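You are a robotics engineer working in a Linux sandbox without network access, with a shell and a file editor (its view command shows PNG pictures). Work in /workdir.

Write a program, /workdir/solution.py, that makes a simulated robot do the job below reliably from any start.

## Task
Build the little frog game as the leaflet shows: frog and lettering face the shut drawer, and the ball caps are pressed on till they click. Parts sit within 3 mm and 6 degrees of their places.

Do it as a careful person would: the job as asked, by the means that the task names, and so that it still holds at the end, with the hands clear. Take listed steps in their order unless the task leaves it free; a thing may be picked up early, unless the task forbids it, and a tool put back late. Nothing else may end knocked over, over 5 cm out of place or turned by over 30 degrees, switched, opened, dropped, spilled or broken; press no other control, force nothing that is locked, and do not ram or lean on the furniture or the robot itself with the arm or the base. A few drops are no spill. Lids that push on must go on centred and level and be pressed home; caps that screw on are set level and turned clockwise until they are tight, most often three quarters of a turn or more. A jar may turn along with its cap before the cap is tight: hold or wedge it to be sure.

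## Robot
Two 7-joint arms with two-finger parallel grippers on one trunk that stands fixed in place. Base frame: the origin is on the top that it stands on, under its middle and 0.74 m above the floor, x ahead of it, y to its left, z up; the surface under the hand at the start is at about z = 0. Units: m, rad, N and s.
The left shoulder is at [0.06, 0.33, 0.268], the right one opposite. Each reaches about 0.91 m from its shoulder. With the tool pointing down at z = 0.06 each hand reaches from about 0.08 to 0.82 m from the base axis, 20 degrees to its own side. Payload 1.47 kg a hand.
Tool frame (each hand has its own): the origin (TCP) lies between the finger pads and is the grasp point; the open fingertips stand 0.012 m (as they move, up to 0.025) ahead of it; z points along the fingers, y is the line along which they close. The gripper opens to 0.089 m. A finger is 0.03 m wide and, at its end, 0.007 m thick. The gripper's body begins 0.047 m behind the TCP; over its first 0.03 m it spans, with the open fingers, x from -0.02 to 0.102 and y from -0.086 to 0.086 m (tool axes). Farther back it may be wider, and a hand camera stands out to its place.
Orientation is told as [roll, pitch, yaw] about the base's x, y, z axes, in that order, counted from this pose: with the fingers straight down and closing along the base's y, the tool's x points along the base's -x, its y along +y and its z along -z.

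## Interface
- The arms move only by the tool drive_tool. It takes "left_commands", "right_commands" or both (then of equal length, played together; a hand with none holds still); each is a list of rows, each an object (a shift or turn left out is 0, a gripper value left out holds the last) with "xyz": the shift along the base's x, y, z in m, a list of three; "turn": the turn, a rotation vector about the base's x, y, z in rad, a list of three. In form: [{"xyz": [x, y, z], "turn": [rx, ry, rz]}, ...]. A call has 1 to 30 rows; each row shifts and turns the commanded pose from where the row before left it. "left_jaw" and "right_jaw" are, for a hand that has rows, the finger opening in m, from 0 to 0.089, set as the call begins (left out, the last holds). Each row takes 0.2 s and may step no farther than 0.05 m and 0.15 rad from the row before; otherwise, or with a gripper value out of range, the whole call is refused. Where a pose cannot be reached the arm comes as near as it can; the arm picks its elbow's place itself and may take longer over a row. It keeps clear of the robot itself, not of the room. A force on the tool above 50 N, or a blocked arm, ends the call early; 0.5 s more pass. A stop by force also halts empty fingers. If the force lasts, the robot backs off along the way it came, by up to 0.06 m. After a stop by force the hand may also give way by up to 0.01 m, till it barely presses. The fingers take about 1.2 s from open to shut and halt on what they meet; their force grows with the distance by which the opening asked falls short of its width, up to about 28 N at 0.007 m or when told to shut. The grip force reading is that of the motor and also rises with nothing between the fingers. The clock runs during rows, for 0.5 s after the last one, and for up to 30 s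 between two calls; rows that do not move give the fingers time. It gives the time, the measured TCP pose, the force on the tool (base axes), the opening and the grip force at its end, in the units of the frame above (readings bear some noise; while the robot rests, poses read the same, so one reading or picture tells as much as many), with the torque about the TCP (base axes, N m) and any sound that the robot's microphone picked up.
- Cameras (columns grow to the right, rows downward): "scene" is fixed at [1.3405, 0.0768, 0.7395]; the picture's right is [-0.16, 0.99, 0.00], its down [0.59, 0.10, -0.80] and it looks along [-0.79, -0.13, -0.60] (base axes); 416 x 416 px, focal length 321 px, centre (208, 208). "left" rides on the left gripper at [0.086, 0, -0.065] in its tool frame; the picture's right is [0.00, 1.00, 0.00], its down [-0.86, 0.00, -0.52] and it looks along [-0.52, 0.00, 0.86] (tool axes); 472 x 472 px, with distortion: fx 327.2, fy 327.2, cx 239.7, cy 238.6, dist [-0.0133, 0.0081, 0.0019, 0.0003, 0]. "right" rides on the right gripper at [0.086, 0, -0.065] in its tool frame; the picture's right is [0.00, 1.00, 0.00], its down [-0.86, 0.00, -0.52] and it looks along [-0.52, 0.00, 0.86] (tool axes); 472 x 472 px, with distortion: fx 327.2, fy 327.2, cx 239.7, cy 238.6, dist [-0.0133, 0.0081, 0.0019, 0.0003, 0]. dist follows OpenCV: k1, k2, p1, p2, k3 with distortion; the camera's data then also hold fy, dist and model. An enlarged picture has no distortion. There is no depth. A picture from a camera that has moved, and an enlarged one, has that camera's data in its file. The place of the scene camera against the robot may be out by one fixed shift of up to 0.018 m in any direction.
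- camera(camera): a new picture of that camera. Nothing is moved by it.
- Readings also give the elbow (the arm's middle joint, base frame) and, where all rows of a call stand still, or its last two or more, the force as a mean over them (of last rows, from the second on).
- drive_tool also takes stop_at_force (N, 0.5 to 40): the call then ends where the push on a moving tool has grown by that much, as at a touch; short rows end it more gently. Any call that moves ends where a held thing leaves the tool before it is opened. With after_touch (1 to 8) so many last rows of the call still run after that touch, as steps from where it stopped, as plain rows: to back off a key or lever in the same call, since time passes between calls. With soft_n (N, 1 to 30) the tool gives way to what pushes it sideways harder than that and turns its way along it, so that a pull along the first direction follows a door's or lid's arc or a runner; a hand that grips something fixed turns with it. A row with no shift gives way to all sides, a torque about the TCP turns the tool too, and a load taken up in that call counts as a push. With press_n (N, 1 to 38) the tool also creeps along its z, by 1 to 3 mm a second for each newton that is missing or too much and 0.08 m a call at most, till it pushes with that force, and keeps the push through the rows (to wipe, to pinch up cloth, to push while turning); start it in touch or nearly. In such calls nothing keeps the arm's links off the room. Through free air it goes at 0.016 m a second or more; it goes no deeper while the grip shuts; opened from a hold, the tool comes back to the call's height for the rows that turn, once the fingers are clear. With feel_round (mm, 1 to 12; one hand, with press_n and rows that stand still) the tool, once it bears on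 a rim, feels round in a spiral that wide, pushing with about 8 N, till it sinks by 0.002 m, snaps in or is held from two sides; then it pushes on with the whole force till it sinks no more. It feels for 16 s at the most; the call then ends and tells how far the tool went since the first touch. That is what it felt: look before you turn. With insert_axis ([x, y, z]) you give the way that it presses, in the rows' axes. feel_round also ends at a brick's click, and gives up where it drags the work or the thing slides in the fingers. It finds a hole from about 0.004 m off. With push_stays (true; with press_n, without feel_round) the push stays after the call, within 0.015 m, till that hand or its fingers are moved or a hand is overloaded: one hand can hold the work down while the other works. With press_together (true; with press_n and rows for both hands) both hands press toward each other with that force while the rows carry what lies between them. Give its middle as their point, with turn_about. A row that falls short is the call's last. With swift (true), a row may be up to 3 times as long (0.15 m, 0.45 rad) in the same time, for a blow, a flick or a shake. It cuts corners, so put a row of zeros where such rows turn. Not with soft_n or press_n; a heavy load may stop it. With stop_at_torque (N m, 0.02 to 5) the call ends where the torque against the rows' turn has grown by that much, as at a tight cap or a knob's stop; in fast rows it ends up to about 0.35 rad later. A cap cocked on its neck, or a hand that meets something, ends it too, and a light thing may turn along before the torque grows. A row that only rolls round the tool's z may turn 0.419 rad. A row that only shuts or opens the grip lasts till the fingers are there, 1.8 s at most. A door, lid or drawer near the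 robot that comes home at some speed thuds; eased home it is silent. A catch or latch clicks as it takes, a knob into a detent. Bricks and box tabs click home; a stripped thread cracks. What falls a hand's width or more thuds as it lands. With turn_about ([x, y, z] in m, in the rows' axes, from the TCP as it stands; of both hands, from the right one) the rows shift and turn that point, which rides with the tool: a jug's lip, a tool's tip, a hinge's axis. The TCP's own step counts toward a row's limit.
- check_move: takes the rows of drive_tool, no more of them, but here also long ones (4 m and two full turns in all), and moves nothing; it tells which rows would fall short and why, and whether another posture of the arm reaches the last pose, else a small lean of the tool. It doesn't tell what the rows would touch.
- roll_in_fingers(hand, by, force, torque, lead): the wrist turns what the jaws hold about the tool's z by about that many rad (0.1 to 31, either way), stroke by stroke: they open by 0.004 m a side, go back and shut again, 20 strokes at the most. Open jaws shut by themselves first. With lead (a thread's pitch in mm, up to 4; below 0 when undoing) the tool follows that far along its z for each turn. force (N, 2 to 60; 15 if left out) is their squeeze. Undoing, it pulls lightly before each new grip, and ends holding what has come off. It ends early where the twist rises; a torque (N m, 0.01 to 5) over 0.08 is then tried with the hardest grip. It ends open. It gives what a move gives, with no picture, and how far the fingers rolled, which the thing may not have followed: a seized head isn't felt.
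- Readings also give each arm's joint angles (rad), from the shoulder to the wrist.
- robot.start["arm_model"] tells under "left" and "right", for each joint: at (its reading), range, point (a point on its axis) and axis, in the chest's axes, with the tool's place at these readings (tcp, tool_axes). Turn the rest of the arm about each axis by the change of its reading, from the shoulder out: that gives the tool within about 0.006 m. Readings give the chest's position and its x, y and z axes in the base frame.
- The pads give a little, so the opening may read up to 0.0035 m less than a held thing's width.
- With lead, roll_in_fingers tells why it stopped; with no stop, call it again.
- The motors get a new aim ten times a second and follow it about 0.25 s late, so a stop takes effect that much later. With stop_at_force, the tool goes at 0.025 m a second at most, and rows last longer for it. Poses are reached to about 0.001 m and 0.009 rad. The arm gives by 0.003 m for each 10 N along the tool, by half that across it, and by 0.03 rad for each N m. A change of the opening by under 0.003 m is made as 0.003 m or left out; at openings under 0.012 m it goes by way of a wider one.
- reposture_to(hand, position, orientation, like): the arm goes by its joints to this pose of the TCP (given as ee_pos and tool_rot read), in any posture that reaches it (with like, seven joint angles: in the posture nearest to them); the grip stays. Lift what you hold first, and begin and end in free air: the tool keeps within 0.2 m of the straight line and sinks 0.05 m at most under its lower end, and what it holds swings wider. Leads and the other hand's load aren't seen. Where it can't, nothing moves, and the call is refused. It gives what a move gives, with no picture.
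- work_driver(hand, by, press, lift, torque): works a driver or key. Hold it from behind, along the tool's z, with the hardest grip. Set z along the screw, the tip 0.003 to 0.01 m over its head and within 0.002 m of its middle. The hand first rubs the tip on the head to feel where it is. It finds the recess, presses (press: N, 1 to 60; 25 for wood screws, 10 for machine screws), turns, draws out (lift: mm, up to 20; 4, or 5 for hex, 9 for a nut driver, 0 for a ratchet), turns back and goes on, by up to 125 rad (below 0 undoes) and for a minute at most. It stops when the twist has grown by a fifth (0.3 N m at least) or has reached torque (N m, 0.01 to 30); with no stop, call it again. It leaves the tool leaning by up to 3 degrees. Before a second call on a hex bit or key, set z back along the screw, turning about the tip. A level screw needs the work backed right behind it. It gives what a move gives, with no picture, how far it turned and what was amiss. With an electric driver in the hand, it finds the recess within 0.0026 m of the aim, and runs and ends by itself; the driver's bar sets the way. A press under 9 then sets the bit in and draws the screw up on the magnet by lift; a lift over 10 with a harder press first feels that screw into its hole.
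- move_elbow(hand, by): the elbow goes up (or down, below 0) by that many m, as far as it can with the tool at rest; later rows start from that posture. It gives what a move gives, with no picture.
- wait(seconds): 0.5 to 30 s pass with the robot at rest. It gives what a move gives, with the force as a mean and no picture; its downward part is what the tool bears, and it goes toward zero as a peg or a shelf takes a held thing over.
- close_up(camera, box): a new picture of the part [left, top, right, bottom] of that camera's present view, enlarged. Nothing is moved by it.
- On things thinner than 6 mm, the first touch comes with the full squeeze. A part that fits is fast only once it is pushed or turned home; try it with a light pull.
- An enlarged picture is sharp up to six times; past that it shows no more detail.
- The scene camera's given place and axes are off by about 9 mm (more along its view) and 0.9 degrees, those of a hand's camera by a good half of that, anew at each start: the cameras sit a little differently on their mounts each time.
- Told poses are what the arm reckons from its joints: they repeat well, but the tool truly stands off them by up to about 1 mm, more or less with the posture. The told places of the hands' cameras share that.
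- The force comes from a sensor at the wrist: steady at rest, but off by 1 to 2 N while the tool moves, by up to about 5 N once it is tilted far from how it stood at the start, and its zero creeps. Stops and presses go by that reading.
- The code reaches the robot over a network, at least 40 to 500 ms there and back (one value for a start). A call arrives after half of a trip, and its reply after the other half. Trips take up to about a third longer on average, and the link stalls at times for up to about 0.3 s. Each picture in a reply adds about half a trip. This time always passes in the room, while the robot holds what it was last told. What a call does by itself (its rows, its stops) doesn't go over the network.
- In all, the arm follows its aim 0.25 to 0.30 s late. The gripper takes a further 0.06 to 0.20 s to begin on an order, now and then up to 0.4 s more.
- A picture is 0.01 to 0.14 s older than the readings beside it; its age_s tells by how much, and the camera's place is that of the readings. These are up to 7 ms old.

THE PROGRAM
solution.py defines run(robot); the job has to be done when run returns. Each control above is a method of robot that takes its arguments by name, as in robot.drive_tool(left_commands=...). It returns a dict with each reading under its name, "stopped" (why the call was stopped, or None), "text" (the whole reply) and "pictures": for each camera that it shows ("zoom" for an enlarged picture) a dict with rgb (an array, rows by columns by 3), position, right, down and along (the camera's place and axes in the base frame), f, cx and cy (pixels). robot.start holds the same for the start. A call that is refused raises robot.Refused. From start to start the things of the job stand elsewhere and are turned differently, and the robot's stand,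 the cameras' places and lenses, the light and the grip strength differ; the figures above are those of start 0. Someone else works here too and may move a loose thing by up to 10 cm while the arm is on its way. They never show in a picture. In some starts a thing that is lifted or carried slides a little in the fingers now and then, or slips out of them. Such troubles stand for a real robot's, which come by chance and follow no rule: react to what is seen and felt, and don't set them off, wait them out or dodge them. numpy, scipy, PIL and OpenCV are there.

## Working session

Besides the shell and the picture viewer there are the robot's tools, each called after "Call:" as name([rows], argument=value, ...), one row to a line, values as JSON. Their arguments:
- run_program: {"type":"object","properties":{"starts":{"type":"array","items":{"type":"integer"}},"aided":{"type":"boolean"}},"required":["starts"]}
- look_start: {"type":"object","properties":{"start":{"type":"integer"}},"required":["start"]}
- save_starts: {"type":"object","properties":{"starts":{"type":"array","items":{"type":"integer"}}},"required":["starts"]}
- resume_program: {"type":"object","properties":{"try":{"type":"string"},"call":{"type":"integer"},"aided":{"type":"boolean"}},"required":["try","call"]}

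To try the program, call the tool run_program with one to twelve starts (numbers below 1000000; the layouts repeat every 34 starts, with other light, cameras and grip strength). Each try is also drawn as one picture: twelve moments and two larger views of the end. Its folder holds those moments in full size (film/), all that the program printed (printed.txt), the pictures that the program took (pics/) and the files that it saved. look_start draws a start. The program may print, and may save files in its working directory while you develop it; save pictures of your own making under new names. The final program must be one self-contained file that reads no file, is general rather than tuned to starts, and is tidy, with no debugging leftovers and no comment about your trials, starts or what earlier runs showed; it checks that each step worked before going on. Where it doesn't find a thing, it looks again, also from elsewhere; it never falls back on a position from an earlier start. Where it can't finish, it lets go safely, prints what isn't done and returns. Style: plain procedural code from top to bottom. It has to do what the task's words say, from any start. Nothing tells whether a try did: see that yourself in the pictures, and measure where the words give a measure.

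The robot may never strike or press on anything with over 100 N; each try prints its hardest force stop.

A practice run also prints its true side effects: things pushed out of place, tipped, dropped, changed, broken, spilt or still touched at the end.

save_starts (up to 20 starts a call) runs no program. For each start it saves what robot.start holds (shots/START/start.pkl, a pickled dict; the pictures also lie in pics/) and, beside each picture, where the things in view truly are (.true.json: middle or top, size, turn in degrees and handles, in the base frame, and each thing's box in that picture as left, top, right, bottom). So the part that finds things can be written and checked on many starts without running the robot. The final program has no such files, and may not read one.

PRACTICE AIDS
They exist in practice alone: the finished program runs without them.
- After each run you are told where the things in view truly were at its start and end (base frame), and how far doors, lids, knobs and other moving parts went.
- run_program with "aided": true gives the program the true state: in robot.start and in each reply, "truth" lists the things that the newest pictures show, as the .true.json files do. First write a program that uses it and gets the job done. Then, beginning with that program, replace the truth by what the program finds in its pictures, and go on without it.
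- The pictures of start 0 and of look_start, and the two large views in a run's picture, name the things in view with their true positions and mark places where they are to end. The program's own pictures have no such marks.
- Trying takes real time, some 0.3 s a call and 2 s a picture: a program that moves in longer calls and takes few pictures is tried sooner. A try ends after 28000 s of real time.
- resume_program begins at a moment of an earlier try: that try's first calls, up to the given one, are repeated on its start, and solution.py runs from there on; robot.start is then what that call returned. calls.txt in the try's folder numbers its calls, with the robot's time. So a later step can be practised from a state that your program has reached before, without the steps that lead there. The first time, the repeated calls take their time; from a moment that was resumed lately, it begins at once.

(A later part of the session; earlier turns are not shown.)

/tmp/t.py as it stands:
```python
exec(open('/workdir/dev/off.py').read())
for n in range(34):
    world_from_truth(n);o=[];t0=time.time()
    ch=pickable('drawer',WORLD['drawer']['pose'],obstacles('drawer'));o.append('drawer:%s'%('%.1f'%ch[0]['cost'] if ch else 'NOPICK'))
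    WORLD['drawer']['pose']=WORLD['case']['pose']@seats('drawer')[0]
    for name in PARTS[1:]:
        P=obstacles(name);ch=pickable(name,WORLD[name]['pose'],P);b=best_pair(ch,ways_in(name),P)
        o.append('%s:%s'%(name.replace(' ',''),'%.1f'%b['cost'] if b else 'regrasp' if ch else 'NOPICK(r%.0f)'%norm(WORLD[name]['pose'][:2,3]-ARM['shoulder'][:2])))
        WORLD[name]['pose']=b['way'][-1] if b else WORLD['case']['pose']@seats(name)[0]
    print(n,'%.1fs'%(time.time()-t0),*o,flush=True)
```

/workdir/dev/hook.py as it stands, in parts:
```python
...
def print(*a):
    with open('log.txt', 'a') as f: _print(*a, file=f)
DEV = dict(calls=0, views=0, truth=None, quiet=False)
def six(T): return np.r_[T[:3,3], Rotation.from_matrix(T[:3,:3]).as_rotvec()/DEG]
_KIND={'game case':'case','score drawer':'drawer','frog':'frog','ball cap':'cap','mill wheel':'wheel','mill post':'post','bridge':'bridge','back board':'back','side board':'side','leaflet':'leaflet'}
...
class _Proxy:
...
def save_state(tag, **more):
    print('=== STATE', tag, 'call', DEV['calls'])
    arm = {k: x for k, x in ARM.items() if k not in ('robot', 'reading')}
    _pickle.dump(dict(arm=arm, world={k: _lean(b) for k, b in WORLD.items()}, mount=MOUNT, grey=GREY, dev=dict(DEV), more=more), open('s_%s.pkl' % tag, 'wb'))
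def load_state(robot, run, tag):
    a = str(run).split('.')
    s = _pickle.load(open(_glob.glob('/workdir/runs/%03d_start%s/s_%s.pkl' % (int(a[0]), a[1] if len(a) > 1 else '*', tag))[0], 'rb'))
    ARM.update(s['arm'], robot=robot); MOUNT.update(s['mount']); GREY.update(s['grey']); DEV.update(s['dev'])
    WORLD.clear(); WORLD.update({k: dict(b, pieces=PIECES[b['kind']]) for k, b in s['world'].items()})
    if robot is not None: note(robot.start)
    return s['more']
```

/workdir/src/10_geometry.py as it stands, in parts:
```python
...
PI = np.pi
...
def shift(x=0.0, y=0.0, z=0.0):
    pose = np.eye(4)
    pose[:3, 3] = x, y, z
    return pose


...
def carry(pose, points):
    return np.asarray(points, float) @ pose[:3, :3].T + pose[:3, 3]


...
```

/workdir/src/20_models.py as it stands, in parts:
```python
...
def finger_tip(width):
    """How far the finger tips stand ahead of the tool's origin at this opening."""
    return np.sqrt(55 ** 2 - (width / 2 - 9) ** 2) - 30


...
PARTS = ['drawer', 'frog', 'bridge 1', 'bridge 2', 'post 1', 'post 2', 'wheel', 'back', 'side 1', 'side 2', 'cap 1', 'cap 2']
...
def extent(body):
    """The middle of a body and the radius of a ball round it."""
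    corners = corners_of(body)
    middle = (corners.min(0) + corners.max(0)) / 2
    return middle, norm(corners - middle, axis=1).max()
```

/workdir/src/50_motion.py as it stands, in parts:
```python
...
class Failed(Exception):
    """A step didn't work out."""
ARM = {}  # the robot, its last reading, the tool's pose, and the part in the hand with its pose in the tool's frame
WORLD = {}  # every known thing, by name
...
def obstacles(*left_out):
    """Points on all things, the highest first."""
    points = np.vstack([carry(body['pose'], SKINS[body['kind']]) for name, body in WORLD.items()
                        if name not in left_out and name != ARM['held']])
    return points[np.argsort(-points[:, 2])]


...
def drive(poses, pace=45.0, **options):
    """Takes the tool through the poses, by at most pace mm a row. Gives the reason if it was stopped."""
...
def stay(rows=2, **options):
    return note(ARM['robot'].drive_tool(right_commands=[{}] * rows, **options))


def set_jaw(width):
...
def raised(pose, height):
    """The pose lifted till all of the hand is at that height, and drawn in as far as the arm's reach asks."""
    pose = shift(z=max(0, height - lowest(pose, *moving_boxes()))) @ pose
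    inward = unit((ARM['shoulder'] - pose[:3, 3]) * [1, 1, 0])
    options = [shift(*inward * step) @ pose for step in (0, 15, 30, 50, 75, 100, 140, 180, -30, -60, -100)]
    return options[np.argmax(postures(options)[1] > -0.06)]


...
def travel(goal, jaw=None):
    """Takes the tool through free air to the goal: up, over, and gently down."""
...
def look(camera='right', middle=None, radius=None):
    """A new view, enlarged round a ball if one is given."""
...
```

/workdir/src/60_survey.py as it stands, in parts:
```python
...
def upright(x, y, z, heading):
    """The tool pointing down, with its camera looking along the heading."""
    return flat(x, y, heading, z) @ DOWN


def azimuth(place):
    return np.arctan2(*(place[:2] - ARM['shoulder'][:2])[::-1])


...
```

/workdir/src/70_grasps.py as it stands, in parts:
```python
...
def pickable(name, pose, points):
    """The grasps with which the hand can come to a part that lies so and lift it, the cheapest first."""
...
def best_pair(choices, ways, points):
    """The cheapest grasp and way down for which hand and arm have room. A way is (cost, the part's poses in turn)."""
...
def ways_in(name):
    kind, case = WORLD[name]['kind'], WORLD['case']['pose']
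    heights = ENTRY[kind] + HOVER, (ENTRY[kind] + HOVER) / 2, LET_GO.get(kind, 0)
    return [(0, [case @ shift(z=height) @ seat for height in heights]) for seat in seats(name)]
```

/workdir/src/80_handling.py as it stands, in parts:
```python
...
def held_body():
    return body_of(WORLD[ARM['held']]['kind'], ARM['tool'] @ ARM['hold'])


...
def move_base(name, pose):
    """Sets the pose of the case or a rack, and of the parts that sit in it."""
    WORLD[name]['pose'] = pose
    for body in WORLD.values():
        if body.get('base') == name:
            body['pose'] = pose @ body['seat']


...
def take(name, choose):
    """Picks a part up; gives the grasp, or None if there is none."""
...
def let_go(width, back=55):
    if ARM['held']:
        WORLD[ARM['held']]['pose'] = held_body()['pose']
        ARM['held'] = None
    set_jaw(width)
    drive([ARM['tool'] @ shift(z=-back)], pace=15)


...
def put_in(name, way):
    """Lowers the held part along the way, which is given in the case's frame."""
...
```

```bash
cd /workdir && cat src/50_*.py src/60_*.py
```

```text
# ---------------------------------------------------------------- moving

class Failed(Exception):
    """A step didn't work out."""


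ARM = {}  # the robot, its last reading, the tool's pose, and the part in the hand with its pose in the tool's frame
WORLD = {}  # every known thing, by name
SKINS = {kind: skin(pieces, np.clip(extent(body_of(kind, np.eye(4)))[1] / 35, 2.5, 8)) for kind, pieces in PIECES.items()}
DOWN = spin(PI * Y_AXIS)
CRUISE = 215.0  # what is carried this high passes over everything but the leaflet


def note(reading):
    axes = Rotation.from_euler('xyz', reading['right_tool_rot']).as_matrix() @ DOWN[:3, :3]
    ARM.update(reading=reading, tool=frame(axes, 1000 * np.array(reading['right_ee_pos'])),
               width=1000 * reading['right_width'], force=np.array(reading['right_force']))
    return reading['stopped']


def forward(joints, side='right'):
    """Tool poses for rows of joint angles, with the direction of each joint's axis and a point on it."""
    model = ARM['start']['arm_model'][side]
    poses = np.tile(shift(*1000 * np.array(ARM['start']['chest position'])), (len(joints), 1, 1))
    axes, points = [], []
    for axis, point, angles in zip(unit(np.array(model['axis'])), 1000 * np.array(model['point']), (np.array(joints) - model['at']).T):
        axes.append(poses[:, :3, :3] @ axis)
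        points.append(poses[:, :3, :3] @ point + poses[:, :3, 3])
        cross = np.cross(np.eye(3), axis)
        step = np.tile(np.eye(4), (len(joints), 1, 1))
        step[:, :3, :3] += np.multiply.outer(np.sin(angles), cross) + np.multiply.outer(1 - np.cos(angles), cross @ cross)
        step[:, :3, 3] = point - step[:, :3, :3] @ point
        poses = poses @ step
    return poses @ frame(np.transpose(model['tool_axes']), 1000 * np.array(model['tcp'])), np.stack(axes, 1), np.stack(points, 1)


def postures(poses):
    """For each of the tool poses: the joint angles with the elbow up, their room to the limits, and the joints' places."""
    poses = np.array(poses)
    joints = np.tile([0, 0.2, 0, 1.5, 0, 1.3, 0], (len(poses), 1))
    joints[:, 0] = np.arctan2(*(poses[:, :2, 3] - ARM['shoulder'][:2]).T[::-1])
    roll = forward(joints)[0][:, :3, :3].transpose(0, 2, 1) @ poses[:, :3, :3]
    joints[:, 6] = np.arctan2(roll[:, 1, 0] - roll[:, 0, 1], roll[:, 0, 0] + roll[:, 1, 1])
    for _ in range(14):
        now, axes, points = forward(joints)
        turn = now[:, :3, :3].transpose(0, 2, 1), poses[:, :3, :3].transpose(0, 2, 1)
        error = np.c_[(poses - now)[:, :3, 3] / 300, np.cross(*turn).sum(1) / 2]
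        slopes = np.concatenate([np.cross(axes, now[:, None, :3, 3] - points) / 300, axes], 2)
        slopes[:, 2] = 0
        step = (slopes @ np.linalg.solve(slopes.transpose(0, 2, 1) @ slopes + 1e-4 * np.eye(6), error[..., None]))[..., 0]
        joints += step / np.maximum(1, 2 * abs(step).max(1, keepdims=True))
    joints[:, 6] = (joints[:, 6] + PI) % (2 * PI) - PI
    low, high = np.array(ARM['start']['arm_model']['right']['range']).T
    low = np.maximum(low + 0.08, [-9, -9, -9, 0.68, -2.2, 0.2, -9])
    high = np.minimum(high - 0.08, [9, 9, 9, 9, 2.2, 2.4, 9])
    room = np.minimum(joints - low, high - joints).min(1)
    return joints, np.where(norm(error, axis=1) < 0.002, room, -1), points


def obstacles(*left_out):
    """Points on all things, the highest first."""
    points = np.vstack([carry(body['pose'], SKINS[body['kind']]) for name, body in WORLD.items()
                        if name not in left_out and name != ARM['held']])
    return points[np.argsort(-points[:, 2])]


def above(points, height):
    return points[:bisect.bisect(points, -height, key=lambda point: -point[2])]


def box_gap(points, pose, low, high, limit):
    """The least distance from the points to any of the boxes, counted up to the limit."""
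    local = (points - pose[:3, 3]) @ pose[:3, :3]
    for axis in (1, 0, 2):
        local = local[(local[:, axis] > low[:, axis].min() - limit) & (local[:, axis] < high[:, axis].max() + limit)]
    local = local[:, None]
    return np.sqrt((np.maximum(np.maximum(low - local, local - high), 0) ** 2).sum(2).min(initial=limit ** 2))


def arm_gap(points, chain):
    """The least distance from the arm's links to the points."""
    chain = np.vstack([(chain[0] + chain[3]) / 2, chain[[3, 4, 6]]])
    points = above(points, chain[:, 2].min() - 80)[::3]
    points = points[norm(points[:, :2] - ARM['shoulder'][:2], axis=1) > 70]
    gaps = [norm(points - a - np.outer(np.clip((points - a) @ (b - a) / norm(b - a) ** 2, 0, 1), b - a), axis=1).min(initial=999)
            for a, b in zip(chain, chain[1:])]
    return min(gaps) - 58


def gap_at(points, pose, chain, boxes, limit):
    """The gap that the boxes at this pose and the arm keep from the points, counted up to the limit."""
    return min(box_gap(above(points, lowest(pose, *boxes) - limit), pose, *boxes, limit), arm_gap(points, chain))


def moving_boxes():
    """The boxes of the hand, and one round what it holds."""
    low, high = hand_boxes(ARM['width'])
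    if ARM['held']:
        corners = corners_of(dict(WORLD[ARM['held']], pose=ARM['hold']))
        low, high = np.vstack([low, corners.min(0)]), np.vstack([high, corners.max(0)])
    return low, high


def lowest(poses, low, high):
    """The height of the lowest corner of the boxes, at each of the poses."""
    ups = np.array(poses)[..., 2, None, :3]
    return np.minimum(ups * low, ups * high).sum(-1).min(-1) + np.array(poses)[..., 2, 3]


def drive(poses, pace=45.0, **options):
    """Takes the tool through the poses, by at most pace mm a row. Gives the reason if it was stopped."""
    rows, last = [], ARM['tool']
    for pose in poses:
        move, turn = pose[:3, 3] - last[:3, 3], turn_between(last, pose)
        count = int(max(norm(move), norm(turn) * 320) / pace) + 1
        rows += [dict(xyz=(move / count / 1000).tolist(), turn=(turn / count).tolist())] * count
        last = pose
    for first in range(0, len(rows), 30):
        if note(ARM['robot'].drive_tool(right_commands=rows[first:first + 30], **options)):
            break
    return ARM['reading']['stopped']


def stay(rows=2, **options):
    return note(ARM['robot'].drive_tool(right_commands=[{}] * rows, **options))


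def set_jaw(width):
    stay(2, right_jaw=float(np.clip(width, 0, 89)) / 1000)
    for _ in range(4):
        before = ARM['width']
        stay(1)
        if abs(ARM['width'] - before) < 0.3:
            break


def raised(pose, height):
    """The pose lifted till all of the hand is at that height, and drawn in as far as the arm's reach asks."""
    pose = shift(z=max(0, height - lowest(pose, *moving_boxes()))) @ pose
    inward = unit((ARM['shoulder'] - pose[:3, 3]) * [1, 1, 0])
    options = [shift(*inward * step) @ pose for step in (0, 15, 30, 50, 75, 100, 140, 180, -30, -60, -100)]
    return options[np.argmax(postures(options)[1] > -0.06)]


def route(stations):
    """For each leg between the stations, the poses along which the joints turn evenly, and the joints' places."""
    joints = postures(stations)[0]
    roll = ARM['reading']['right_joint angles'][6]
    for k in (0, 1):
        joints[k, 6] += 2 * PI * np.round((roll - joints[k, 6]) / (2 * PI))
    joints[-2, 6] += 2 * PI * np.round((joints[-1, 6] - joints[-2, 6]) / (2 * PI))
    legs = []
    for start, goal, first, last in zip(stations, stations[1:], joints, joints[1:]):
        count = int(max(abs(last - first).max() / 0.06, norm(goal[:3, 3] - start[:3, 3]) / 20)) + 1
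        poses, _, chains = forward(np.linspace(first, last, count + 1)[1:])
        line = np.linspace(start[:3, 3], goal[:3, 3], count + 1)[1:]
        straight = slice(0 if norm(goal[:2, 3] - start[:2, 3]) < 190 else 2, 3)
        poses[:, straight, 3] = line[:, straight]
        poses[-1] = goal
        legs.append((list(poses), list(chains)))
    return legs


def thinned(poses):
    """As few of the poses as rows of full length need."""
    kept = [ARM['tool']]
    for pose, following in zip(poses, poses[1:]):
        if norm(following[:3, 3] - kept[-1][:3, 3]) > 44 or norm(turn_between(kept[-1], following)) > 0.137:
            kept.append(pose)
    return kept[1:] + poses[-1:]


def travel(goal, jaw=None):
    """Takes the tool through free air to the goal: up, over, and gently down."""
    points, boxes, start = obstacles(), moving_boxes(), ARM['tool']
    options = {} if jaw is None else dict(right_jaw=jaw / 1000)
    near = norm(goal[:2, 3] - start[:2, 3]) < 30 and norm(turn_between(start, goal)) < 0.35
    best = -np.inf, None
    for height in [0] * int(near) + [CRUISE, CRUISE + 50, CRUISE + 100]:
        legs = route([start, raised(start, height), raised(goal, height), goal])
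        poses, chains = (sum((leg[k] for leg in legs), []) for k in (0, 1))
        gaps = np.array([gap_at(points, pose, chain, boxes, 20) for pose, chain in zip(poses, chains)])
        ends = np.minimum(*(norm(np.array(poses)[:, :3, 3] - end[:3, 3], axis=1) for end in (start, goal)))
        spare = (gaps - np.clip(ends / 12 - 1, 0.5, 18)).min()
        if spare > best[0]:
            best = spare, legs
        if spare >= 0:
            break
    if best[0] < -15:
        raise Failed('there is no free way for the hand')
    (up, _), (over, _), (down, _) = best[1]
    stopped = None if at(over[-1]) and len(over) == 1 else drive(thinned(up + over), **options)
    for _ in range(2):
        if not stopped and not at(goal):
            stopped = drive(thinned(down), stop_at_force=10, **options)
            down = [goal]
    if stopped or not at(goal):
        raise Failed(f'the hand did not arrive ({stopped or "out of reach"})')


def at(pose):
    return norm(pose[:3, 3] - ARM['tool'][:3, 3]) < 3 and norm(turn_between(pose, ARM['tool'])) < 0.03


def park_left_arm():
    for swing in (-0.9, -1.6, -2.3):
        joints = [swing, 0.35, 0, 0.9, 0, 1.5, -1]
        pose = forward([joints], 'left')[0][0]
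        angles = Rotation.from_matrix((pose @ DOWN)[:3, :3]).as_euler('xyz')
        note(ARM['robot'].reposture_to(hand='left', position=(pose[:3, 3] / 1000).tolist(), orientation=angles.tolist(), like=joints))


def look(camera='right', middle=None, radius=None):
    """A new view, enlarged round a ball if one is given."""
    lens = ARM['start']['pictures'][camera]
    size = len(lens['rgb'])
    centre, half = np.full(2, size / 2), size / 2
    if middle is not None:
        eye = ARM['tool'] @ ARM['lens'] if camera == 'right' else told_eye(lens)
        spot = carry(inv(eye @ MOUNT[camera]), middle)
        depth = max(spot[2], 1)
        half = np.clip(lens['f'] * radius * norm(spot) / depth ** 2, size / 12, size / 2)
        centre = np.clip([lens['cx'], lens['cy']] + lens['f'] * spot[:2] / depth, half, size - half)
    left, top, side = int(centre[0] - half), int(centre[1] - half), int(2 * half)
    picture = ARM['robot'].close_up(camera=camera, box=[left, top, left + side, top + side])['pictures']['zoom']
    if camera == 'right':
        ARM['tool'] = told_eye(picture) @ inv(ARM['lens'])
    return view_of(picture, camera, hand_body(ARM['tool'], ARM['width']))


def begin(robot):
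    ARM.update(robot=robot, start=robot.start, held=None, hold=None)
    note(robot.start)
    poses, _, points = forward([robot.start['arm_model']['right']['at']])
    ARM.update(shoulder=points[0, 0], lens=inv(poses[0]) @ told_eye(robot.start['pictures']['right']))
    WORLD.clear()
    WORLD['robot'] = body_of('robot', np.eye(4))
    for camera in MOUNT:
        MOUNT[camera] = np.eye(4)
        GREY[camera] = table_grey(robot.start['pictures'][camera])


# ---------------------------------------------------------------- surveying the table

FREE = (8, 8, 8, 0.02, 0.02, 0.05)


def others_than(*names):
    return [body for name, body in WORLD.items() if name not in names and name != ARM['held']]


def upright(x, y, z, heading):
    """The tool pointing down, with its camera looking along the heading."""
    return flat(x, y, heading, z) @ DOWN


def azimuth(place):
    return np.arctan2(*(place[:2] - ARM['shoulder'][:2])[::-1])


def calibrate(camera, fits, pose, leeway):
    """Finds how the camera truly sits from fits of the case in single views; gives the case's pose and the worst misfit."""
    matches = [body['matches'][0] for body in fits]
    mount = MOUNT[camera]
    priors = np.r_[[12 if camera == 'scene' else 5] * 3, [0.012] * 3, leeway, ([0.3] * 3 + [0.001] * 3) * len(fits)]

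    def errors(values):
        sixes = (values * priors).reshape(-1, 6)
        eyes = [match['view']['told'] @ twist(slop) @ mount @ twist(sixes[0]) for match, slop in zip(matches, sixes[2:])]
        pixels = [misses(match, pose @ twist(sixes[1]), eye) / match['grain'] for match, eye in zip(matches, eyes)]
        return np.concatenate([np.arcsinh(np.concatenate(pixels)), values])

    values = optimize.least_squares(errors, np.zeros(len(priors)), max_nfev=40).x
    sixes = (values * priors).reshape(-1, 6)
    MOUNT[camera] = mount @ twist(sixes[0])
    return pose @ twist(sixes[1]), abs(values[12:]).max()


def best_spot(kind, views, count, reach, slack=0.3):
    others = others_than()
    found = [locate(kind, views, others, spot, reach, slack=slack) for spot in spots(kind, views, others, count)]
    return max(found, key=lambda body: body['merit'], default=dict(merit=0))


def calibrate_hand(case):
    """Looks at the case from all round. Gives the views, or None if they don't agree on its place."""
    views, fits = [], []
    for turn, aside in ((60, 0), (180, 80), (180, -80), (300, 0)):
        heading = azimuth(case['pose'][:3, 3]) + turn * DEG
        travel(upright(*carry(flat(*case['pose'][:2, 3], heading), (-70, aside, 280)), heading), jaw=89)
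        views.append(look())
        if not fits:
            case = locate('case', views, [], case['pose'][:3, 3], 160)
        fits.append(fit(case, views[-1:], [], 20, FREE))
        if fits[-1]['score'] < 0.7:
            return None
    pose, misfit = calibrate('right', fits, case['pose'], (10, 10, 0.15, 0.0005, 0.0005, 0.05))
    if misfit > 5:
        MOUNT['right'] = np.eye(4)
        return None
    WORLD['case'] = body_of('case', flat(*pose[:2, 3], yaw_of(pose)))
    return views


def calibrate_scene():
    case = WORLD['case']
    for zoom in (1.8, 1.05):
        middle, radius = extent(case)
        view = look('scene', middle, zoom * radius)
        seen = case
        if zoom > 1.5:
            seen = locate('case', [view], [], middle, 80)
            seen['pose'] = flat(*seen['pose'][:2, 3], yaw_of(case['pose']))
        seen = fit(seen, [view], others_than('case'), 10, (20, 20, 20, 0.02, 0.02, 0.03))
        if seen['score'] > 0.5:
            calibrate('scene', [seen], case['pose'], [0.01] * 3 + [1e-4] * 3)


def stereo_points(views):
    """Places of the features that pairs of views share."""
    finder = cv2.SIFT_create(contrastThreshold=0.02)
    features = [finder.detectAndCompute(view['rgb'].mean(2).astype(np.uint8), None) for view in views]
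    points = [np.zeros((0, 3))]
    for i, j in itertools.combinations(range(len(views)), 2):
        if min(len(features[i][0]), len(features[j][0])) < 2:
            continue
        pairs = [a for a, b in cv2.BFMatcher().knnMatch(features[i][1], features[j][1], k=2) if a.distance < 0.8 * b.distance]
        first, one = rays(views[i], np.array([features[i][0][a.queryIdx].pt for a in pairs]).reshape(-1, 2))
        second, two = rays(views[j], np.array([features[j][0][a.trainIdx].pt for a in pairs]).reshape(-1, 2))
        across = np.cross(one, two)
        depth = (np.cross(second - first, two) * across).sum(1) / ((across ** 2).sum(1) + 1e-9)
        good = (abs(unit(across) @ (second - first)) < 2.5) & (norm(across, axis=1) > 0.12) & (depth > 100) & (depth < 900)
        points.append((first + one * depth[:, None])[good])
    return np.vstack(points)


def find_leaflet(views):
    """The leaflet is the leaning plane that holds the most features."""
    points = stereo_points(views)
    points = points[(points[:, 2] > 20) & (points[:, 2] < 270)]
    best = np.zeros(0, bool), None
    for yaw in np.arange(360) * DEG if len(points) else []:
        backs = points @ [-np.sin(yaw), np.cos(yaw), -LEAN]
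        near = abs(backs - backs[:, None]) < 4
        if near.sum(1).max() > best[0].sum():
            best = near[near.sum(1).argmax()], yaw
    if best[0].sum() > 50 and np.ptp(points[best[0], 2]) > 100:
        along, back, up = carry(flat(0, 0, -best[1]), points[best[0]]).T
        slope, foot = np.polyfit(along, back - LEAN * up, 1)
        middle = np.quantile(along, [0.01, 0.99]).mean()
        WORLD['leaflet'] = body_of('leaflet', flat(0, 0, best[1]) @ flat(middle, foot + slope * middle, slope))


def find_things(views):
    """Adds what is still unknown and is seen in the views to the world."""
    if 'leaflet' not in WORLD:
        find_leaflet(views)
    for kind, reach in (('drawer', 80), ('board rack', 90), ('peg rack', 110), ('frog', 30)):
        body = best_spot(kind, views, 3, reach) if kind not in WORLD else dict(merit=0)
        if body['merit'] > 0.5:
            WORLD[kind] = dict(body_of(kind, body['pose']), merit=body['merit'])
            for part, slot in SLOTS.get(kind, []):
                WORLD[new_name(part)] = dict(body_of(part, body['pose'] @ slot), base=kind, seat=slot)
    reds = [max((locate(kind, views, others_than(), spot, 20) for kind in ('cap', 'wheel')), key=lambda body: body['merit'])
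            for spot in spots('cap', views, others_than(), 6)]
    for body in sorted(reds, key=lambda body: -body['merit']):
        if body['merit'] > 0.5 and new_name(body['kind']) and all(norm(extent(body)[0] - extent(other)[0]) > 22 for other in others_than()):
            WORLD[new_name(body['kind'])] = dict(body_of(body['kind'], body['pose']), merit=body['merit'])


def new_name(kind):
    return next((name for name in PARTS if name.split()[0] == kind and name not in WORLD), None)


def survey():
    park_left_arm()
    for _ in range(4):
        case = best_spot('case', [look('scene')], 3, 130)
        views = calibrate_hand(case) if case['merit'] > 0.4 else None
        if views:
            break
    else:
        raise Failed('the case was not found')
    for bearing, radius, turn in ((-5, 520, -115), (15, 400, -140), (15, 540, -30), (50, 480, 100)):
        travel(upright(*carry(flat(*ARM['shoulder'][:2], bearing * DEG), (radius, 0, 400)), (bearing + turn) * DEG))
        views.append(look())
    calibrate_scene()
    look('scene')
    return views
```

```bash
cd /workdir && cat src/70_*.py src/80_*.py dev/t.py dev/hook.py dev/off.py dev/build.py dev/views.py
```

```text
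# ---------------------------------------------------------------- choosing grasps

# Where the fingers may pinch: the point, the closing axis, the width there, how far the tips go past the point, and a cost.
PINCHES = {
    'case': [((s * 109, 99, 148), axis, 22, (14,), 0) for s in SIDES for axis in (X_AXIS, Y_AXIS)],
    'drawer': ([((s * 34, y, 22), X_AXIS, 5, (11,), abs(y - 60) / 300) for s in SIDES for y in (30, 55, 85, 115, 145)]
               + [((s * 95.5, 80, 22), X_AXIS, 5, (14,), 1.5) for s in SIDES] + [((0, 192.5, 22), Y_AXIS, 5, (14,), 2)]),
    'frog': [((0, 0, 6), X_AXIS, 46, (4, 2), 0), ((0, 4, 21), X_AXIS, 45, (8,), 0.8), ((0, -3, 22), Y_AXIS, 63, (12,), 1.5)],
    'bridge': [((0, 0, 41), Y_AXIS, 12, (10, 6), 0)],
    'post': [((0, 0, 28), X_AXIS, 12, (8, 4), 0), ((0, 0, 28), Y_AXIS, 18, (8, 4), 0.2)],
    'wheel': [((0, 0, 0), Y_AXIS, 28.7, (13, 9, 5, 0), 0), ((0, 0, 0), X_AXIS, 62, (8, 5), 0.5)],
    'back': [((0, 0, 112), Y_AXIS, 6, (10,), 0)],
    'side': [((25, 0, 62), Y_AXIS, 6, (12,), 0)],
    'cap': [((0, 0, 18), Y_AXIS, 25, (11, 8, 5), 0), ((0, 0, 17.5), Z_AXIS, 35, (10, 7), 0.5)]}
STAND_OFF = 70.0  # how far from a part the hand stops for its last look


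def grasps(kind, pose):
    """All the ways to hold a part that lies so: (cost, the tool's pose in the part's frame, width, pinch point)."""
    found = []
    for point, axis, width, bites, cost in PINCHES[kind]:
        start = frame(np.c_[np.roll(axis, -1), axis, np.roll(axis, 1)], point)
        for flip, pitch in itertools.product((0, PI), np.arange(0, 360, 15) * DEG):
            aim = start @ spin(pitch * Y_AXIS) @ spin(flip * Z_AXIS)
            tilt = np.arccos(np.clip(-(pose @ aim)[2, 2], -1, 1))
            for (rank, bite), aside in itertools.product(enumerate(bites), (0, -7, 7) if tilt > 0.2 else (0,)):
                if tilt < 62 * DEG:
                    found.append((cost + tilt ** 2 + 0.15 * rank + abs(aside) / 70, aim @ shift(aside, 0, bite - finger_tip(width)), width, point))
    return found


def arm_paths(paths):
    """For each list of tool poses: the poses, the joints' places, and the least room to the arm's limits."""
    paths = np.array(paths)
    joints, room, chains = (each.reshape(*paths.shape[:2], *each.shape[1:]) for each in postures(paths.reshape(-1, 4, 4)))
    return zip(paths, chains, np.where(np.ptp(joints[..., 6], axis=1) < 1.5, room.min(1), -1))


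def free_room(points, path, chains, width, least, enough):
    """The gap that hand and arm keep from the points along a path, counted up to what is enough."""
    gap = enough
    for pose, chain in zip(path, chains):
        if gap > least:
            gap = gap_at(points, pose, chain, hand_boxes(width), gap + 1e-3)
    return gap


def around(points, pose):
    """The points that a hand at this pose, or the arm, could come near."""
    return points[(norm(points[:, :2] - pose[:2, 3], axis=1) < 300) | (points[:, 2] > 100)]


def pickable(name, pose, points):
    """The grasps with which the hand can come to a part that lies so and lift it, the cheapest first."""
    kind, points = WORLD[name]['kind'], around(points, pose)
    options = [each for each in grasps(kind, pose) if lowest(pose @ each[1], *hand_boxes(each[2])) > 1.2
               and box_gap(SKINS[kind], each[1], *(side[2:] for side in hand_boxes(each[2] + 4)), 3) > 1.5]
    paths = [[pose @ tool @ shift(z=-back) for back in (0, STAND_OFF / 2, STAND_OFF)] + [shift(z=25) @ pose @ tool] for _, tool, _, _ in options]
    found = []
    for (cost, tool, width, point), (path, chains, room) in zip(options, arm_paths(paths) if paths else []):
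        for play in (14, 8) if room > 0 else ():
            gap = free_room(points, path, chains, width + play, 2, 10)
            if gap > 2:
                cost += (10 - gap) / 16 + (14 - play) / 20 + max(0, 0.2 - room) * 2
                found.append(dict(cost=cost, hold=inv(tool), width=width, jaw=width + play, point=point))
                break
    return sorted(found, key=lambda grasp: grasp['cost'])


def best_pair(choices, ways, points):
    """The cheapest grasp and way down for which hand and arm have room. A way is (cost, the part's poses in turn)."""
    ups = [[(poses[-1][2, :3] @ grasp['hold'][2, :3]) for _, poses in ways] for grasp in choices]
    pairs = [(grasp['cost'] + cost + np.arccos(min(1, -up)) ** 2, grasp, poses)
             for grasp, row in zip(choices, ups) for (cost, poses), up in zip(ways, row) if up < 0.05]
    pairs.sort(key=lambda pair: pair[0])
    best = None
    for first in range(0, min(len(pairs), 1200), 60):
        batch = pairs[first:first + 60]
        paths = [[pose @ inv(grasp['hold']) for pose in poses[::-1]] for _, grasp, poses in batch]
        paths = [path + [path[0] @ shift(z=-25), path[0] @ shift(z=-55)] for path in paths]
        for (cost, grasp, poses), (path, chains, room) in zip(batch, arm_paths(paths)):
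            if best and cost > best['cost'] - 0.1:
                return best
            if room > 0 and lowest(path[0], *hand_boxes(grasp['width'])) > 1.2:
                gap = free_room(points, path, chains, grasp['width'] + 6, 1.3, 8)
                cost += (8 - gap) / 10 + max(0, 0.2 - room) * 2
                if gap > 1.3 and (not best or cost < best['cost']):
                    best = dict(grasp, cost=cost, way=poses)
    return best


def seats(name):
    """The poses, in the case's frame, in which a part counts as put in."""
    kind, side = WORLD[name]['kind'], 1 if name.endswith('2') else -1
    return {'drawer': [shift(0, -110, FLOOR)],
            'frog': [shift(0, 2, DECK)],
            'bridge': [flat(side * 68, 2, yaw, DECK) for yaw in (0, PI)],
            'post': [flat(side * 26, -64, yaw, DECK) for yaw in (0, PI)],
            'wheel': [flat(0, -64, yaw, DECK + 29.4) @ spin(roll * DEG * X_AXIS) for yaw in (0, PI) for roll in range(0, 360, 10)],
            'back': [shift(0, 99, DECK)],
            'side': [flat(side * 109, 0, PI / 2, DECK)],
            'cap': [flat(side * 110, 100, yaw * DEG, TALL_TOP) for yaw in range(0, 360, 15)]}[kind]


# How far over its seat a part first meets the case, and how far over it the hand lets go.
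ENTRY = {'frog': 9, 'bridge': 10, 'post': 10, 'wheel': 13, 'back': TALL_TOP - DECK, 'side': TALL_TOP - DECK, 'cap': 9}
LET_GO = {'cap': 4}
HOVER = 12.0


def ways_in(name):
    kind, case = WORLD[name]['kind'], WORLD['case']['pose']
    heights = ENTRY[kind] + HOVER, (ENTRY[kind] + HOVER) / 2, LET_GO.get(kind, 0)
    return [(0, [case @ shift(z=height) @ seat for height in heights]) for seat in seats(name)]


# ---------------------------------------------------------------- picking up and putting in

def held_body():
    return body_of(WORLD[ARM['held']]['kind'], ARM['tool'] @ ARM['hold'])


def in_sight(*left_out):
    """The bodies that may hide something, with what the hand holds."""
    return others_than(*left_out) + ([held_body()] if ARM['held'] and ARM['held'] not in left_out else [])


def move_base(name, pose):
    """Sets the pose of the case or a rack, and of the parts that sit in it."""
    WORLD[name]['pose'] = pose
    for body in WORLD.values():
        if body.get('base') == name:
            body['pose'] = pose @ body['seat']


def refit(name, view, reach=6):
    """Corrects the pose of the case or a rack, with all that is in it; tells how well it is seen there."""
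    pose = WORLD[name]['pose']
    move_base(name, flat(*pose[:2, 3], yaw_of(pose)))
    inside = [part for part, body in WORLD.items() if body.get('base') == name] if name != 'case' else []
    pieces = [solid(piece['colour'], carry(WORLD[part]['seat'], piece['corners'])) for part in inside for piece in WORLD[part]['pieces']]
    body = fit(dict(WORLD[name], pieces=WORLD[name]['pieces'] + pieces), [view], in_sight(name, *inside), reach, (4, 4, 0.5, 0.002, 0.002, 0.02))
    move_base(name, body['pose'] if body['score'] > 0.5 else pose)
    return body['score']


def confirm(name):
    """Looks at a part from where the hand is and corrects its pose; tells whether it is seen there."""
    body = WORLD[name]
    middle, radius = extent(body)
    if name == 'case' or 'base' in body:
        view = look()
        if refit(body.get('base', name), view) < 0.5:
            return False
        return name == 'case' or fit(body, [view], others_than(name), 2, (0.3, 0.3, 0.3, 0.003, 0.003, 0.003))['score'] > 0.35
    found = locate(body['kind'], [look('right', middle, radius + 25)], others_than(name), middle, 20)
    if found['merit'] > 0.6:
        body['pose'] = found['pose']
    return found['merit'] > 0.6


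def apart(first, second):
    """How far the same thing at two poses lies from itself, at the most."""
    return norm(corners_of(first) - corners_of(second), axis=1).max()


def approach(name, choose):
    """Brings the open hand round a part, with the grasp that choose gives for where the part lies."""
    for _ in range(5):
        grasp = choose()
        if not grasp:
            return None
        planned = dict(WORLD[name])
        travel(planned['pose'] @ inv(grasp['hold']) @ shift(z=-STAND_OFF), grasp['jaw'])
        if not confirm(name):
            find_again(name)
            continue
        if WORLD[name]['kind'] == 'wheel' and norm(turn_between(planned['pose'], WORLD[name]['pose'])) > 2:
            WORLD[name]['pose'] = WORLD[name]['pose'] @ spin(PI * Z_AXIS)
        if apart(planned, WORLD[name]) > 8:
            continue
        goal = WORLD[name]['pose'] @ inv(grasp['hold'])
        if not drive([goal @ shift(z=15 - STAND_OFF), goal], stop_at_force=5) and at(goal):
            return grasp
        drive([ARM['tool'] @ shift(z=-STAND_OFF)])
        find_again(name)
    raise Failed(f'the hand could not get at the {name}')


def take(name, choose):
    """Picks a part up; gives the grasp, or None if there is none."""
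    for _ in range(3):
        grasp = approach(name, choose)
        if not grasp:
            return None
        set_jaw(0)
        if abs(ARM['width'] - grasp['width']) < 3.5:
            error = inv(ARM['tool']) @ WORLD[name]['pose'] @ inv(grasp['hold'])
            ARM.update(held=name, hold=shift(error[0, 3], 0, error[2, 3]) @ grasp['hold'], grasp=grasp)
            WORLD[name].pop('base', None)
            return grasp
        let_go(grasp['jaw'])
        find_again(name)
    raise Failed(f'the {name} could not be gripped')


def let_go(width, back=55):
    if ARM['held']:
        WORLD[ARM['held']]['pose'] = held_body()['pose']
        ARM['held'] = None
    set_jaw(width)
    drive([ARM['tool'] @ shift(z=-back)], pace=15)


def scene_view(middle, radius):
    """A view of the scene camera, slid so that the case lies right in it; none if the case isn't seen."""
    view = look('scene', middle, radius)
    case = fit(WORLD['case'], [view], in_sight('case'), 4, (3, 3, 0.01, 1e-4, 1e-4, 1e-4))
    if case['score'] < 0.5:
        return []
    view['centre'] = view['centre'] + project(view, carry(case['pose'] @ inv(WORLD['case']['pose']), middle)) - project(view, middle)
    return [view]


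def measure_in_hand():
    """Finds the case and the held part, which may have slid in the fingers, in the same pictures."""
    own = look()
    score = refit('case', own)
    part = held_body()
    middle, radius = extent(part)
    views = [own] + scene_view(middle - [0, 0, 25], radius + 60)
    others = others_than()
    firm = fit(part, views, others, 3, (0.5, 0.3, 0.4, 0.004, 0.01, 0.004), ARM['tool'], 0.15)
    loose = fit(part, views, others, 8, (4, 0.5, 4, 0.01, 0.15, 0.01), ARM['tool'], 0.15)
    print('case', round(score, 2), len(views), 'firm', round(firm['score'], 2), six(inv(ARM['tool']) @ firm['pose'] @ inv(part['pose']) @ ARM['tool']),
          'loose', round(loose['score'], 2), six(inv(ARM['tool']) @ loose['pose'] @ inv(part['pose']) @ ARM['tool']))
    ARM['hold'] = inv(ARM['tool']) @ (loose if loose['score'] > firm['score'] + 0.08 else firm)['pose']


def put_in(name, way):
    """Lowers the held part along the way, which is given in the case's frame."""
    travel(WORLD['case']['pose'] @ way[0] @ inv(ARM['hold']))
    measure_in_hand()
    case = WORLD['case']['pose']
    goals = [case @ pose @ inv(ARM['hold']) for pose in (shift(z=-5) @ way[0], shift(z=-3) @ way[-1])]
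    drive(goals, stop_at_force=6)
    print('off seat', six(inv(way[-1]) @ inv(case) @ held_body()['pose']))
def find_again(name): print('FIND AGAIN', name); raise Failed('lost '+name)
def run(robot):
    load_state(_Proxy(robot),'18','survey')
    V=[]
    for n in range(2,10):
        d=_pickle.load(open('/workdir/runs/018_start0/v_%03d.pkl'%n,'rb'));v=d['view'];v['rgb']=v['rgb'].astype(np.float32);v['masks']=colour_masks(np.log(v['rgb']+4)-GREY['right']);v['hand']=hand_body(d['tool'],d['width']);V.append(v)
    find_things(V)
    for name in PARTS[1:10]:
        save_state(name.replace(' ',''))
        def choose():
            P=obstacles(name);g=best_pair(pickable(name,WORLD[name]['pose'],P),ways_in(name),P)
            if g: g['way']=[inv(WORLD['case']['pose'])@p for p in g['way']];print('grasp',g['cost'],six(inv(g['hold'])),g['jaw'])
            return g
        g=take(name,choose)
        drive([shift(z=25)@ARM['tool']],stop_at_force=15)
        put_in(name,g['way'])
        let_go(g['width']+8)
        WORLD[name].update(base='case',seat=g['way'][-1]);move_base('case',WORLD['case']['pose'])
        look()
        t=[t for t in DEV['truth']if _KIND[t['name']]==WORLD[name]['kind']];print('TRUTH',t)
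    save_state('caps')
    travel(raised(ARM['tool'],300))
# ---- development hooks
import pickle as _pickle, time as _time, glob as _glob, traceback as _tb
np.set_printoptions(precision=1, suppress=True, linewidth=200)
_print = print
def print(*a):
    with open('log.txt', 'a') as f: _print(*a, file=f)
DEV = dict(calls=0, views=0, truth=None, quiet=False)
def six(T): return np.r_[T[:3,3], Rotation.from_matrix(T[:3,:3]).as_rotvec()/DEG]
_KIND={'game case':'case','score drawer':'drawer','frog':'frog','ball cap':'cap','mill wheel':'wheel','mill post':'post','bridge':'bridge','back board':'back','side board':'side','leaflet':'leaflet'}
def true_body(t):
    k=_KIND[t['name']];c=1000*np.array(t['centre']);T=flat(c[0],c[1],t['yaw']*DEG,c[2])
    if k=='leaflet': return body_of(k,flat(c[0],c[1],t['yaw']*DEG)@shift(0,-96.5,0))
    if k=='cap' and t['tilt']>45: T=T@spin(PI/2*Y_AXIS)
    co=corners_of(body_of(k,np.eye(4)));m=(co.min(0)+co.max(0))/2
    if k=='case': m[2]=88.5
    return body_of(k,T@shift(*-m))
class _Proxy:
    def __init__(s, robot): s._r = robot; s.start = robot.start; s.Refused = robot.Refused
    def __getattr__(s, name):
        f = getattr(s._r, name)
        def call(**kw):
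            DEV['calls'] += 1
            r = f(**kw)
            if r.get('truth'): DEV['truth'] = r['truth']
            if name in ('camera', 'close_up'): return r
            extra = [l for l in r['text'].split('\n') if l.split(':')[0] not in r and 'joints allow' not in l and l.strip()]
            opts = {k: (round(v, 4) if isinstance(v, float) else v) for k, v in kw.items() if 'commands' not in k and k not in ('position', 'orientation', 'like')}
            print('   #%d %.0fs %s' % (DEV['calls'], r['time_s'], name[:5]), len(kw.get('right_commands', [])), opts or '', 1000*np.array(r['right_ee_pos']), 'F', np.array(r['right_force']),
                  'w %.1f' % (1000*r['right_width']), 'j', np.array(r['right_joint angles'])[[2, 6]], r['stopped'] or '', extra or '')
            return r
        return call
_look = look
def look(camera='right', middle=None, radius=None):
    DEV['truth'] = None
    v = _look(camera, middle, radius); DEV['views'] += 1; v['n'] = DEV['views']
    _pickle.dump(dict(view={k: (x if k != 'rgb' else x.astype(np.float16)) for k, x in v.items() if k not in ('masks', 'hand')}, tool=ARM['tool'], width=ARM['width'], truth=DEV['truth'], grey=dict(GREY), mount=dict(MOUNT),
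        world={k: (b['kind'], b['pose']) for k, b in WORLD.items()}, held=ARM['held'], hold=ARM['hold'], call=DEV['calls']), open('v_%03d.pkl' % DEV['views'], 'wb'))
    print('   #%d view %d %s' % (DEV['calls'], DEV['views'], camera))
    return v
def _lean(b): return {k: x for k, x in b.items() if k not in ('matches', 'pieces')}
def save_state(tag, **more):
    print('=== STATE', tag, 'call', DEV['calls'])
    arm = {k: x for k, x in ARM.items() if k not in ('robot', 'reading')}
    _pickle.dump(dict(arm=arm, world={k: _lean(b) for k, b in WORLD.items()}, mount=MOUNT, grey=GREY, dev=dict(DEV), more=more), open('s_%s.pkl' % tag, 'wb'))
def load_state(robot, run, tag):
    a = str(run).split('.')
    s = _pickle.load(open(_glob.glob('/workdir/runs/%03d_start%s/s_%s.pkl' % (int(a[0]), a[1] if len(a) > 1 else '*', tag))[0], 'rb'))
    ARM.update(s['arm'], robot=robot); MOUNT.update(s['mount']); GREY.update(s['grey']); DEV.update(s['dev'])
    WORLD.clear(); WORLD.update({k: dict(b, pieces=PIECES[b['kind']]) for k, b in s['world'].items()})
    if robot is not None: note(robot.start)
    return s['more']
"""offline helpers: exec src into this namespace"""
import glob,pickle,sys,time,json
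for _f in sorted(glob.glob('/workdir/src/[0-9]*.py')): exec(compile(open(_f).read(),_f,'exec'))
np.set_printoptions(precision=2,suppress=True,linewidth=170)
def kload(run,tag):
    P=pickle.load(open(glob.glob(f'/workdir/runs/{run}*/k_{tag}.pkl')[0],'rb'));h=P['hand'];r=P['reading']
    hh=h if h!='scene' else 'right'
    T=frame(Rotation.from_euler('xyz',r[hh+'_tool_rot']).as_matrix()@np.diag([-1.,1,-1]),1000*np.array(r[hh+'_ee_pos']))
    if h not in GREY: GREY[h]=table_grey(pickle.load(open('/workdir/shots/0/start.pkl','rb'))['pictures'][h]);MOUNT.setdefault(h,np.eye(4))
    return view_of(P,h,hand_body(T,r[hh+'_width']*1000))
def draw(view,bodies,others=[],size=520,txt='',found=True):
    k=size/view['size'];im=cv2.resize((255*(view['rgb'][:,:,::-1]/255)**.75).astype(np.uint8),(size,size),interpolation=cv2.INTER_CUBIC)
    for b in bodies:
        p,n,c=outline(view,b,[o for o in others+bodies if o is not b])
        for q in (project(view,carry(b['pose'],p))+.5)*k-.5: cv2.circle(im,tuple((q*16).astype(int)),20,(255,0,255),-1,cv2.LINE_AA,4)
        for m in b.get('matches',[]):
            if m['view'] is view and found:
                for q in (m['pixels']+.5)*k-.5: cv2.circle(im,tuple((q*16).astype(int)),12,(255,255,0),-1,cv2.LINE_AA,4)
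    cv2.putText(im,txt,(4,14),0,.5,(0,255,255),1);return im
def sheet(ims,cols,f='/tmp/a.png'):
    h=max(i.shape[0] for i in ims);w=max(i.shape[1] for i in ims)
    ims=[np.pad(i,((0,h-i.shape[0]),(0,w-i.shape[1]),(0,0))) for i in ims]
    while len(ims)%cols: ims.append(np.zeros_like(ims[0]))
    cv2.imwrite(f,np.vstack([np.hstack(ims[i:i+cols]) for i in range(0,len(ims),cols)]))
def six(T): return np.r_[T[:3,3],Rotation.from_matrix(T[:3,:3]).as_rotvec()/DEG]
def ortho(view,T,lim,px=520,grid=5):
    """view re-projected on the x-y plane of T"""
    a0,a1,b0,b1=lim;s=max(a1-a0,b1-b0)/px
    A,B=np.meshgrid(np.arange(a0,a1,s),np.arange(b1,b0,-s))
    im=sample(view['rgb'],project(view,carry(T,np.dstack([A,B,0*A]))))[:,:,::-1]
    im=(255*(im/255.)**.6).astype(np.uint8).copy();o=im.copy()
    for k in np.arange(np.ceil(a0/grid)*grid,a1,grid):
        x=int(round((k-a0)/s));cv2.line(o,(x,0),(x,9999),(255,255,0),1);[cv2.putText(i,'%g'%k,(x+2,12),0,0.38,(255,0,255),1) for i in(im,o)]
    for k in np.arange(np.ceil(b0/grid)*grid,b1,grid):
        y=int(round((b1-k)/s));cv2.line(o,(0,y),(9999,y),(255,255,0),1);[cv2.putText(i,'%g'%k,(2,y-2),0,0.38,(255,0,255),1) for i in(im,o)]
    return cv2.addWeighted(im,0.75,o,0.25,0)
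XZ=spin(PI/2*X_AXIS); YZ=spin(PI/2*Z_AXIS)@XZ
def rundir(run):
    a=str(run).split('.');return glob.glob('/workdir/runs/%03d_start%s'%(int(a[0]),a[1] if len(a)>1 else '*'))[0]
def startof(run): return int(rundir(run).split('start')[1])
class FakeRobot:
    def __init__(s,n): s.start=pickle.load(open(f'/workdir/shots/{n}/start.pkl','rb'))
KIND={'game case':'case','score drawer':'drawer','frog':'frog','ball cap':'cap','mill wheel':'wheel','mill post':'post','bridge':'bridge','back board':'back','side board':'side','leaflet':'leaflet'}
def true_body(t):
    k=KIND[t['name']];c=1000*np.array(t['centre']);T=flat(c[0],c[1],t['yaw']*DEG,c[2])
    if k=='leaflet': return body_of(k,flat(c[0],c[1],t['yaw']*DEG)@shift(0,-96.5,0))
    if k=='cap' and t['tilt']>45: T=T@spin(PI/2*Y_AXIS)
    co=corners_of(body_of(k,np.eye(4)));m=(co.min(0)+co.max(0))/2
    if k=='case': m[2]=88.5
    return body_of(k,T@shift(*-m))
def truth_of(n):
    return [true_body(t) for t in json.load(open(f'/workdir/shots/{n%34}/pics/000_scene.true.json'))['things']]
def vload(run,n,state=False):
    d=pickle.load(open(rundir(run)+f'/v_{n:03d}.pkl','rb'));v=d['view'];v['rgb']=v['rgb'].astype(np.float32)
    GREY.update(d['grey'])
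    if state:
        MOUNT.update(d['mount']);WORLD.clear();WORLD.update({k:body_of(*b) for k,b in d['world'].items()});ARM.update(held=d['held'],hold=d['hold'],tool=d['tool'],width=d['width'])
    v['masks']=colour_masks(np.log(v['rgb']+4)-GREY[v['camera']]);v['hand']=hand_body(d['tool'],d['width']);v['d']=d
    return v
def sload(run,tag):
    s=pickle.load(open(rundir(run)+f'/s_{tag}.pkl','rb'))
    ARM.update(s['arm']);MOUNT.update(s['mount']);GREY.update(s['grey']);WORLD.clear();WORLD.update({k:dict(b,pieces=PIECES[b['kind']]) for k,b in s['world'].items()});return s['more']
def nviews(run): return len(glob.glob(rundir(run)+'/v_*.pkl'))
SYM={'cap':360,'wheel':180,'post':180,'bridge':180}
def errs(tr):
    o=[]
    for k,b in WORLD.items():
        c=[t for t in tr if t['kind']==b['kind']]
        if not c: continue
        t=min(c,key=lambda t:norm(extent(t)[0]-extent(b)[0]));d=norm(extent(t)[0]-extent(b)[0])
        ax=2 if b['kind']=='cap' else 0
        a=(np.arctan2(*b['pose'][1::-1,ax])-np.arctan2(*t['pose'][1::-1,ax]))/DEG;m=SYM.get(b['kind'],360);a=(a+m/2)%m-m/2
        o.append('%s %.0f/%.0f'%(k,d,a)+('(%.2f)'%b['merit'] if 'merit' in b else '')+(' !!!' if d>8 or abs(a)>12 else ''))
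    return '  '.join(o)+' missing %s'%[p for p in PARTS if p not in WORLD]
def world_from_truth(n):
    begin(FakeRobot(n))
    for b in truth_of(n):
        k=b['kind'];name=k if k in('case','leaflet') else new_name(k)
        if k=='cap': b['pose']=b['pose']@spin(PI*Z_AXIS) if b['pose'][2,0]<0 else b['pose']
        if k in('cap','wheel','frog','drawer'): b['pose'][2,3]-=corners_of(b)[:,2].min()
        WORLD[name]=b
    WORLD['board rack']=body_of('board rack',WORLD['back']['pose']@inv(SLOTS['board rack'][0][1]))
    WORLD['peg rack']=body_of('peg rack',WORLD['post 1']['pose']@inv(SLOTS['peg rack'][0][1]))
import glob,sys
s=''.join(open(f).read() for f in sorted(glob.glob('/workdir/src/[0-9]*.py')))
for f in sys.argv[1:]: s+='\n\n'+open('/workdir/dev/'+f+'.py').read()
compile(s,'solution.py','exec');open('/workdir/solution.py','w').write(s);print(len(s.split('\n')),'lines')
exec(open('/workdir/dev/off.py').read())
# views.py RUN cols size n n n ... (a-b ranges) : saved views with the world model of that moment drawn if size ends in m
run=sys.argv[1];cols=int(sys.argv[2]);model=sys.argv[3].endswith('m');size=int(sys.argv[3].rstrip('m'));ns=[]
for a in sys.argv[4:]: ns+=list(range(int(a.split('-')[0]),int(a.split('-')[-1])+1))
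ims=[]
for n in ns:
    v=vload(run,n,True);bs=[]
    if model:
        bs=[b for k,b in WORLD.items() if k!=ARM['held'] and k!='robot']
        if ARM['held']: bs.append(dict(WORLD[ARM['held']],pose=ARM['tool']@ARM['hold']))
    ims.append(draw(v,bs,size=size,txt='%d #%d'%(n,v['d']['call'])))
sheet(ims,cols)
```

```bash
cd /workdir && cat > dev/t.py <<'EOF'
def find_again(name): print('FIND AGAIN', name); raise Failed('lost '+name)
def run(robot):
    load_state(_Proxy(robot),'20','caps')
    for name in PARTS[10:]:
        save_state(name.replace(' ',''))
        def choose():
            P=obstacles(name);g=best_pair(pickable(name,WORLD[name]['pose'],P),ways_in(name),P)
            if g: g['way']=[inv(WORLD['case']['pose'])@p for p in g['way']];print('grasp',g['cost'],six(inv(g['hold'])),g['jaw'])
            return g
        try: g=take(name,choose)
        except Failed as e: print(e);continue
        if not g: print('no grasp',name);continue
        drive([shift(z=25)@ARM['tool']],stop_at_force=15)
        put_in(name,g['way'])
        drive([shift(z=-4)@ARM['tool']],stop_at_force=4)
        print('off seat', six(inv(g['way'][-1]) @ inv(WORLD['case']['pose']) @ held_body()['pose']))
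        look();look('scene',extent(held_body())[0],50)
        let_go(g['width']+8)
        seat=shift(z=-4)@g['way'][-1]
        WORLD[name].update(base='case',seat=seat);move_base('case',WORLD['case']['pose'])
        look();look('scene',extent(WORLD[name])[0],50)
        print('TRUTH',[t for t in DEV['truth']if _KIND[t['name']]==WORLD[name]['kind']])
        top=carry(WORLD[name]['pose'],(0,0,35+finger_tip(0)))
        T=upright(*top,azimuth(top)+PI)
        travel(shift(z=20)@T,jaw=0);set_jaw(0)
        drive([shift(z=-3)@T],stop_at_force=3)
        print('touch',ARM['tool'][2,3]-top[2])
        for f in (10,20,30,38):
            stay(8,press_n=f)
            print('pressed',f,ARM['tool'][2,3]-top[2],ARM['reading']['text'][-300:] if f==10 else '')
        drive([shift(z=40)@ARM['tool']])
        look();look('scene',extent(WORLD[name])[0],50)
        print('TRUTH',[t for t in DEV['truth']if _KIND[t['name']]==WORLD[name]['kind']])
    travel(raised(ARM['tool'],300))
EOF
python dev/build.py hook t
```

```text
1312 lines
```

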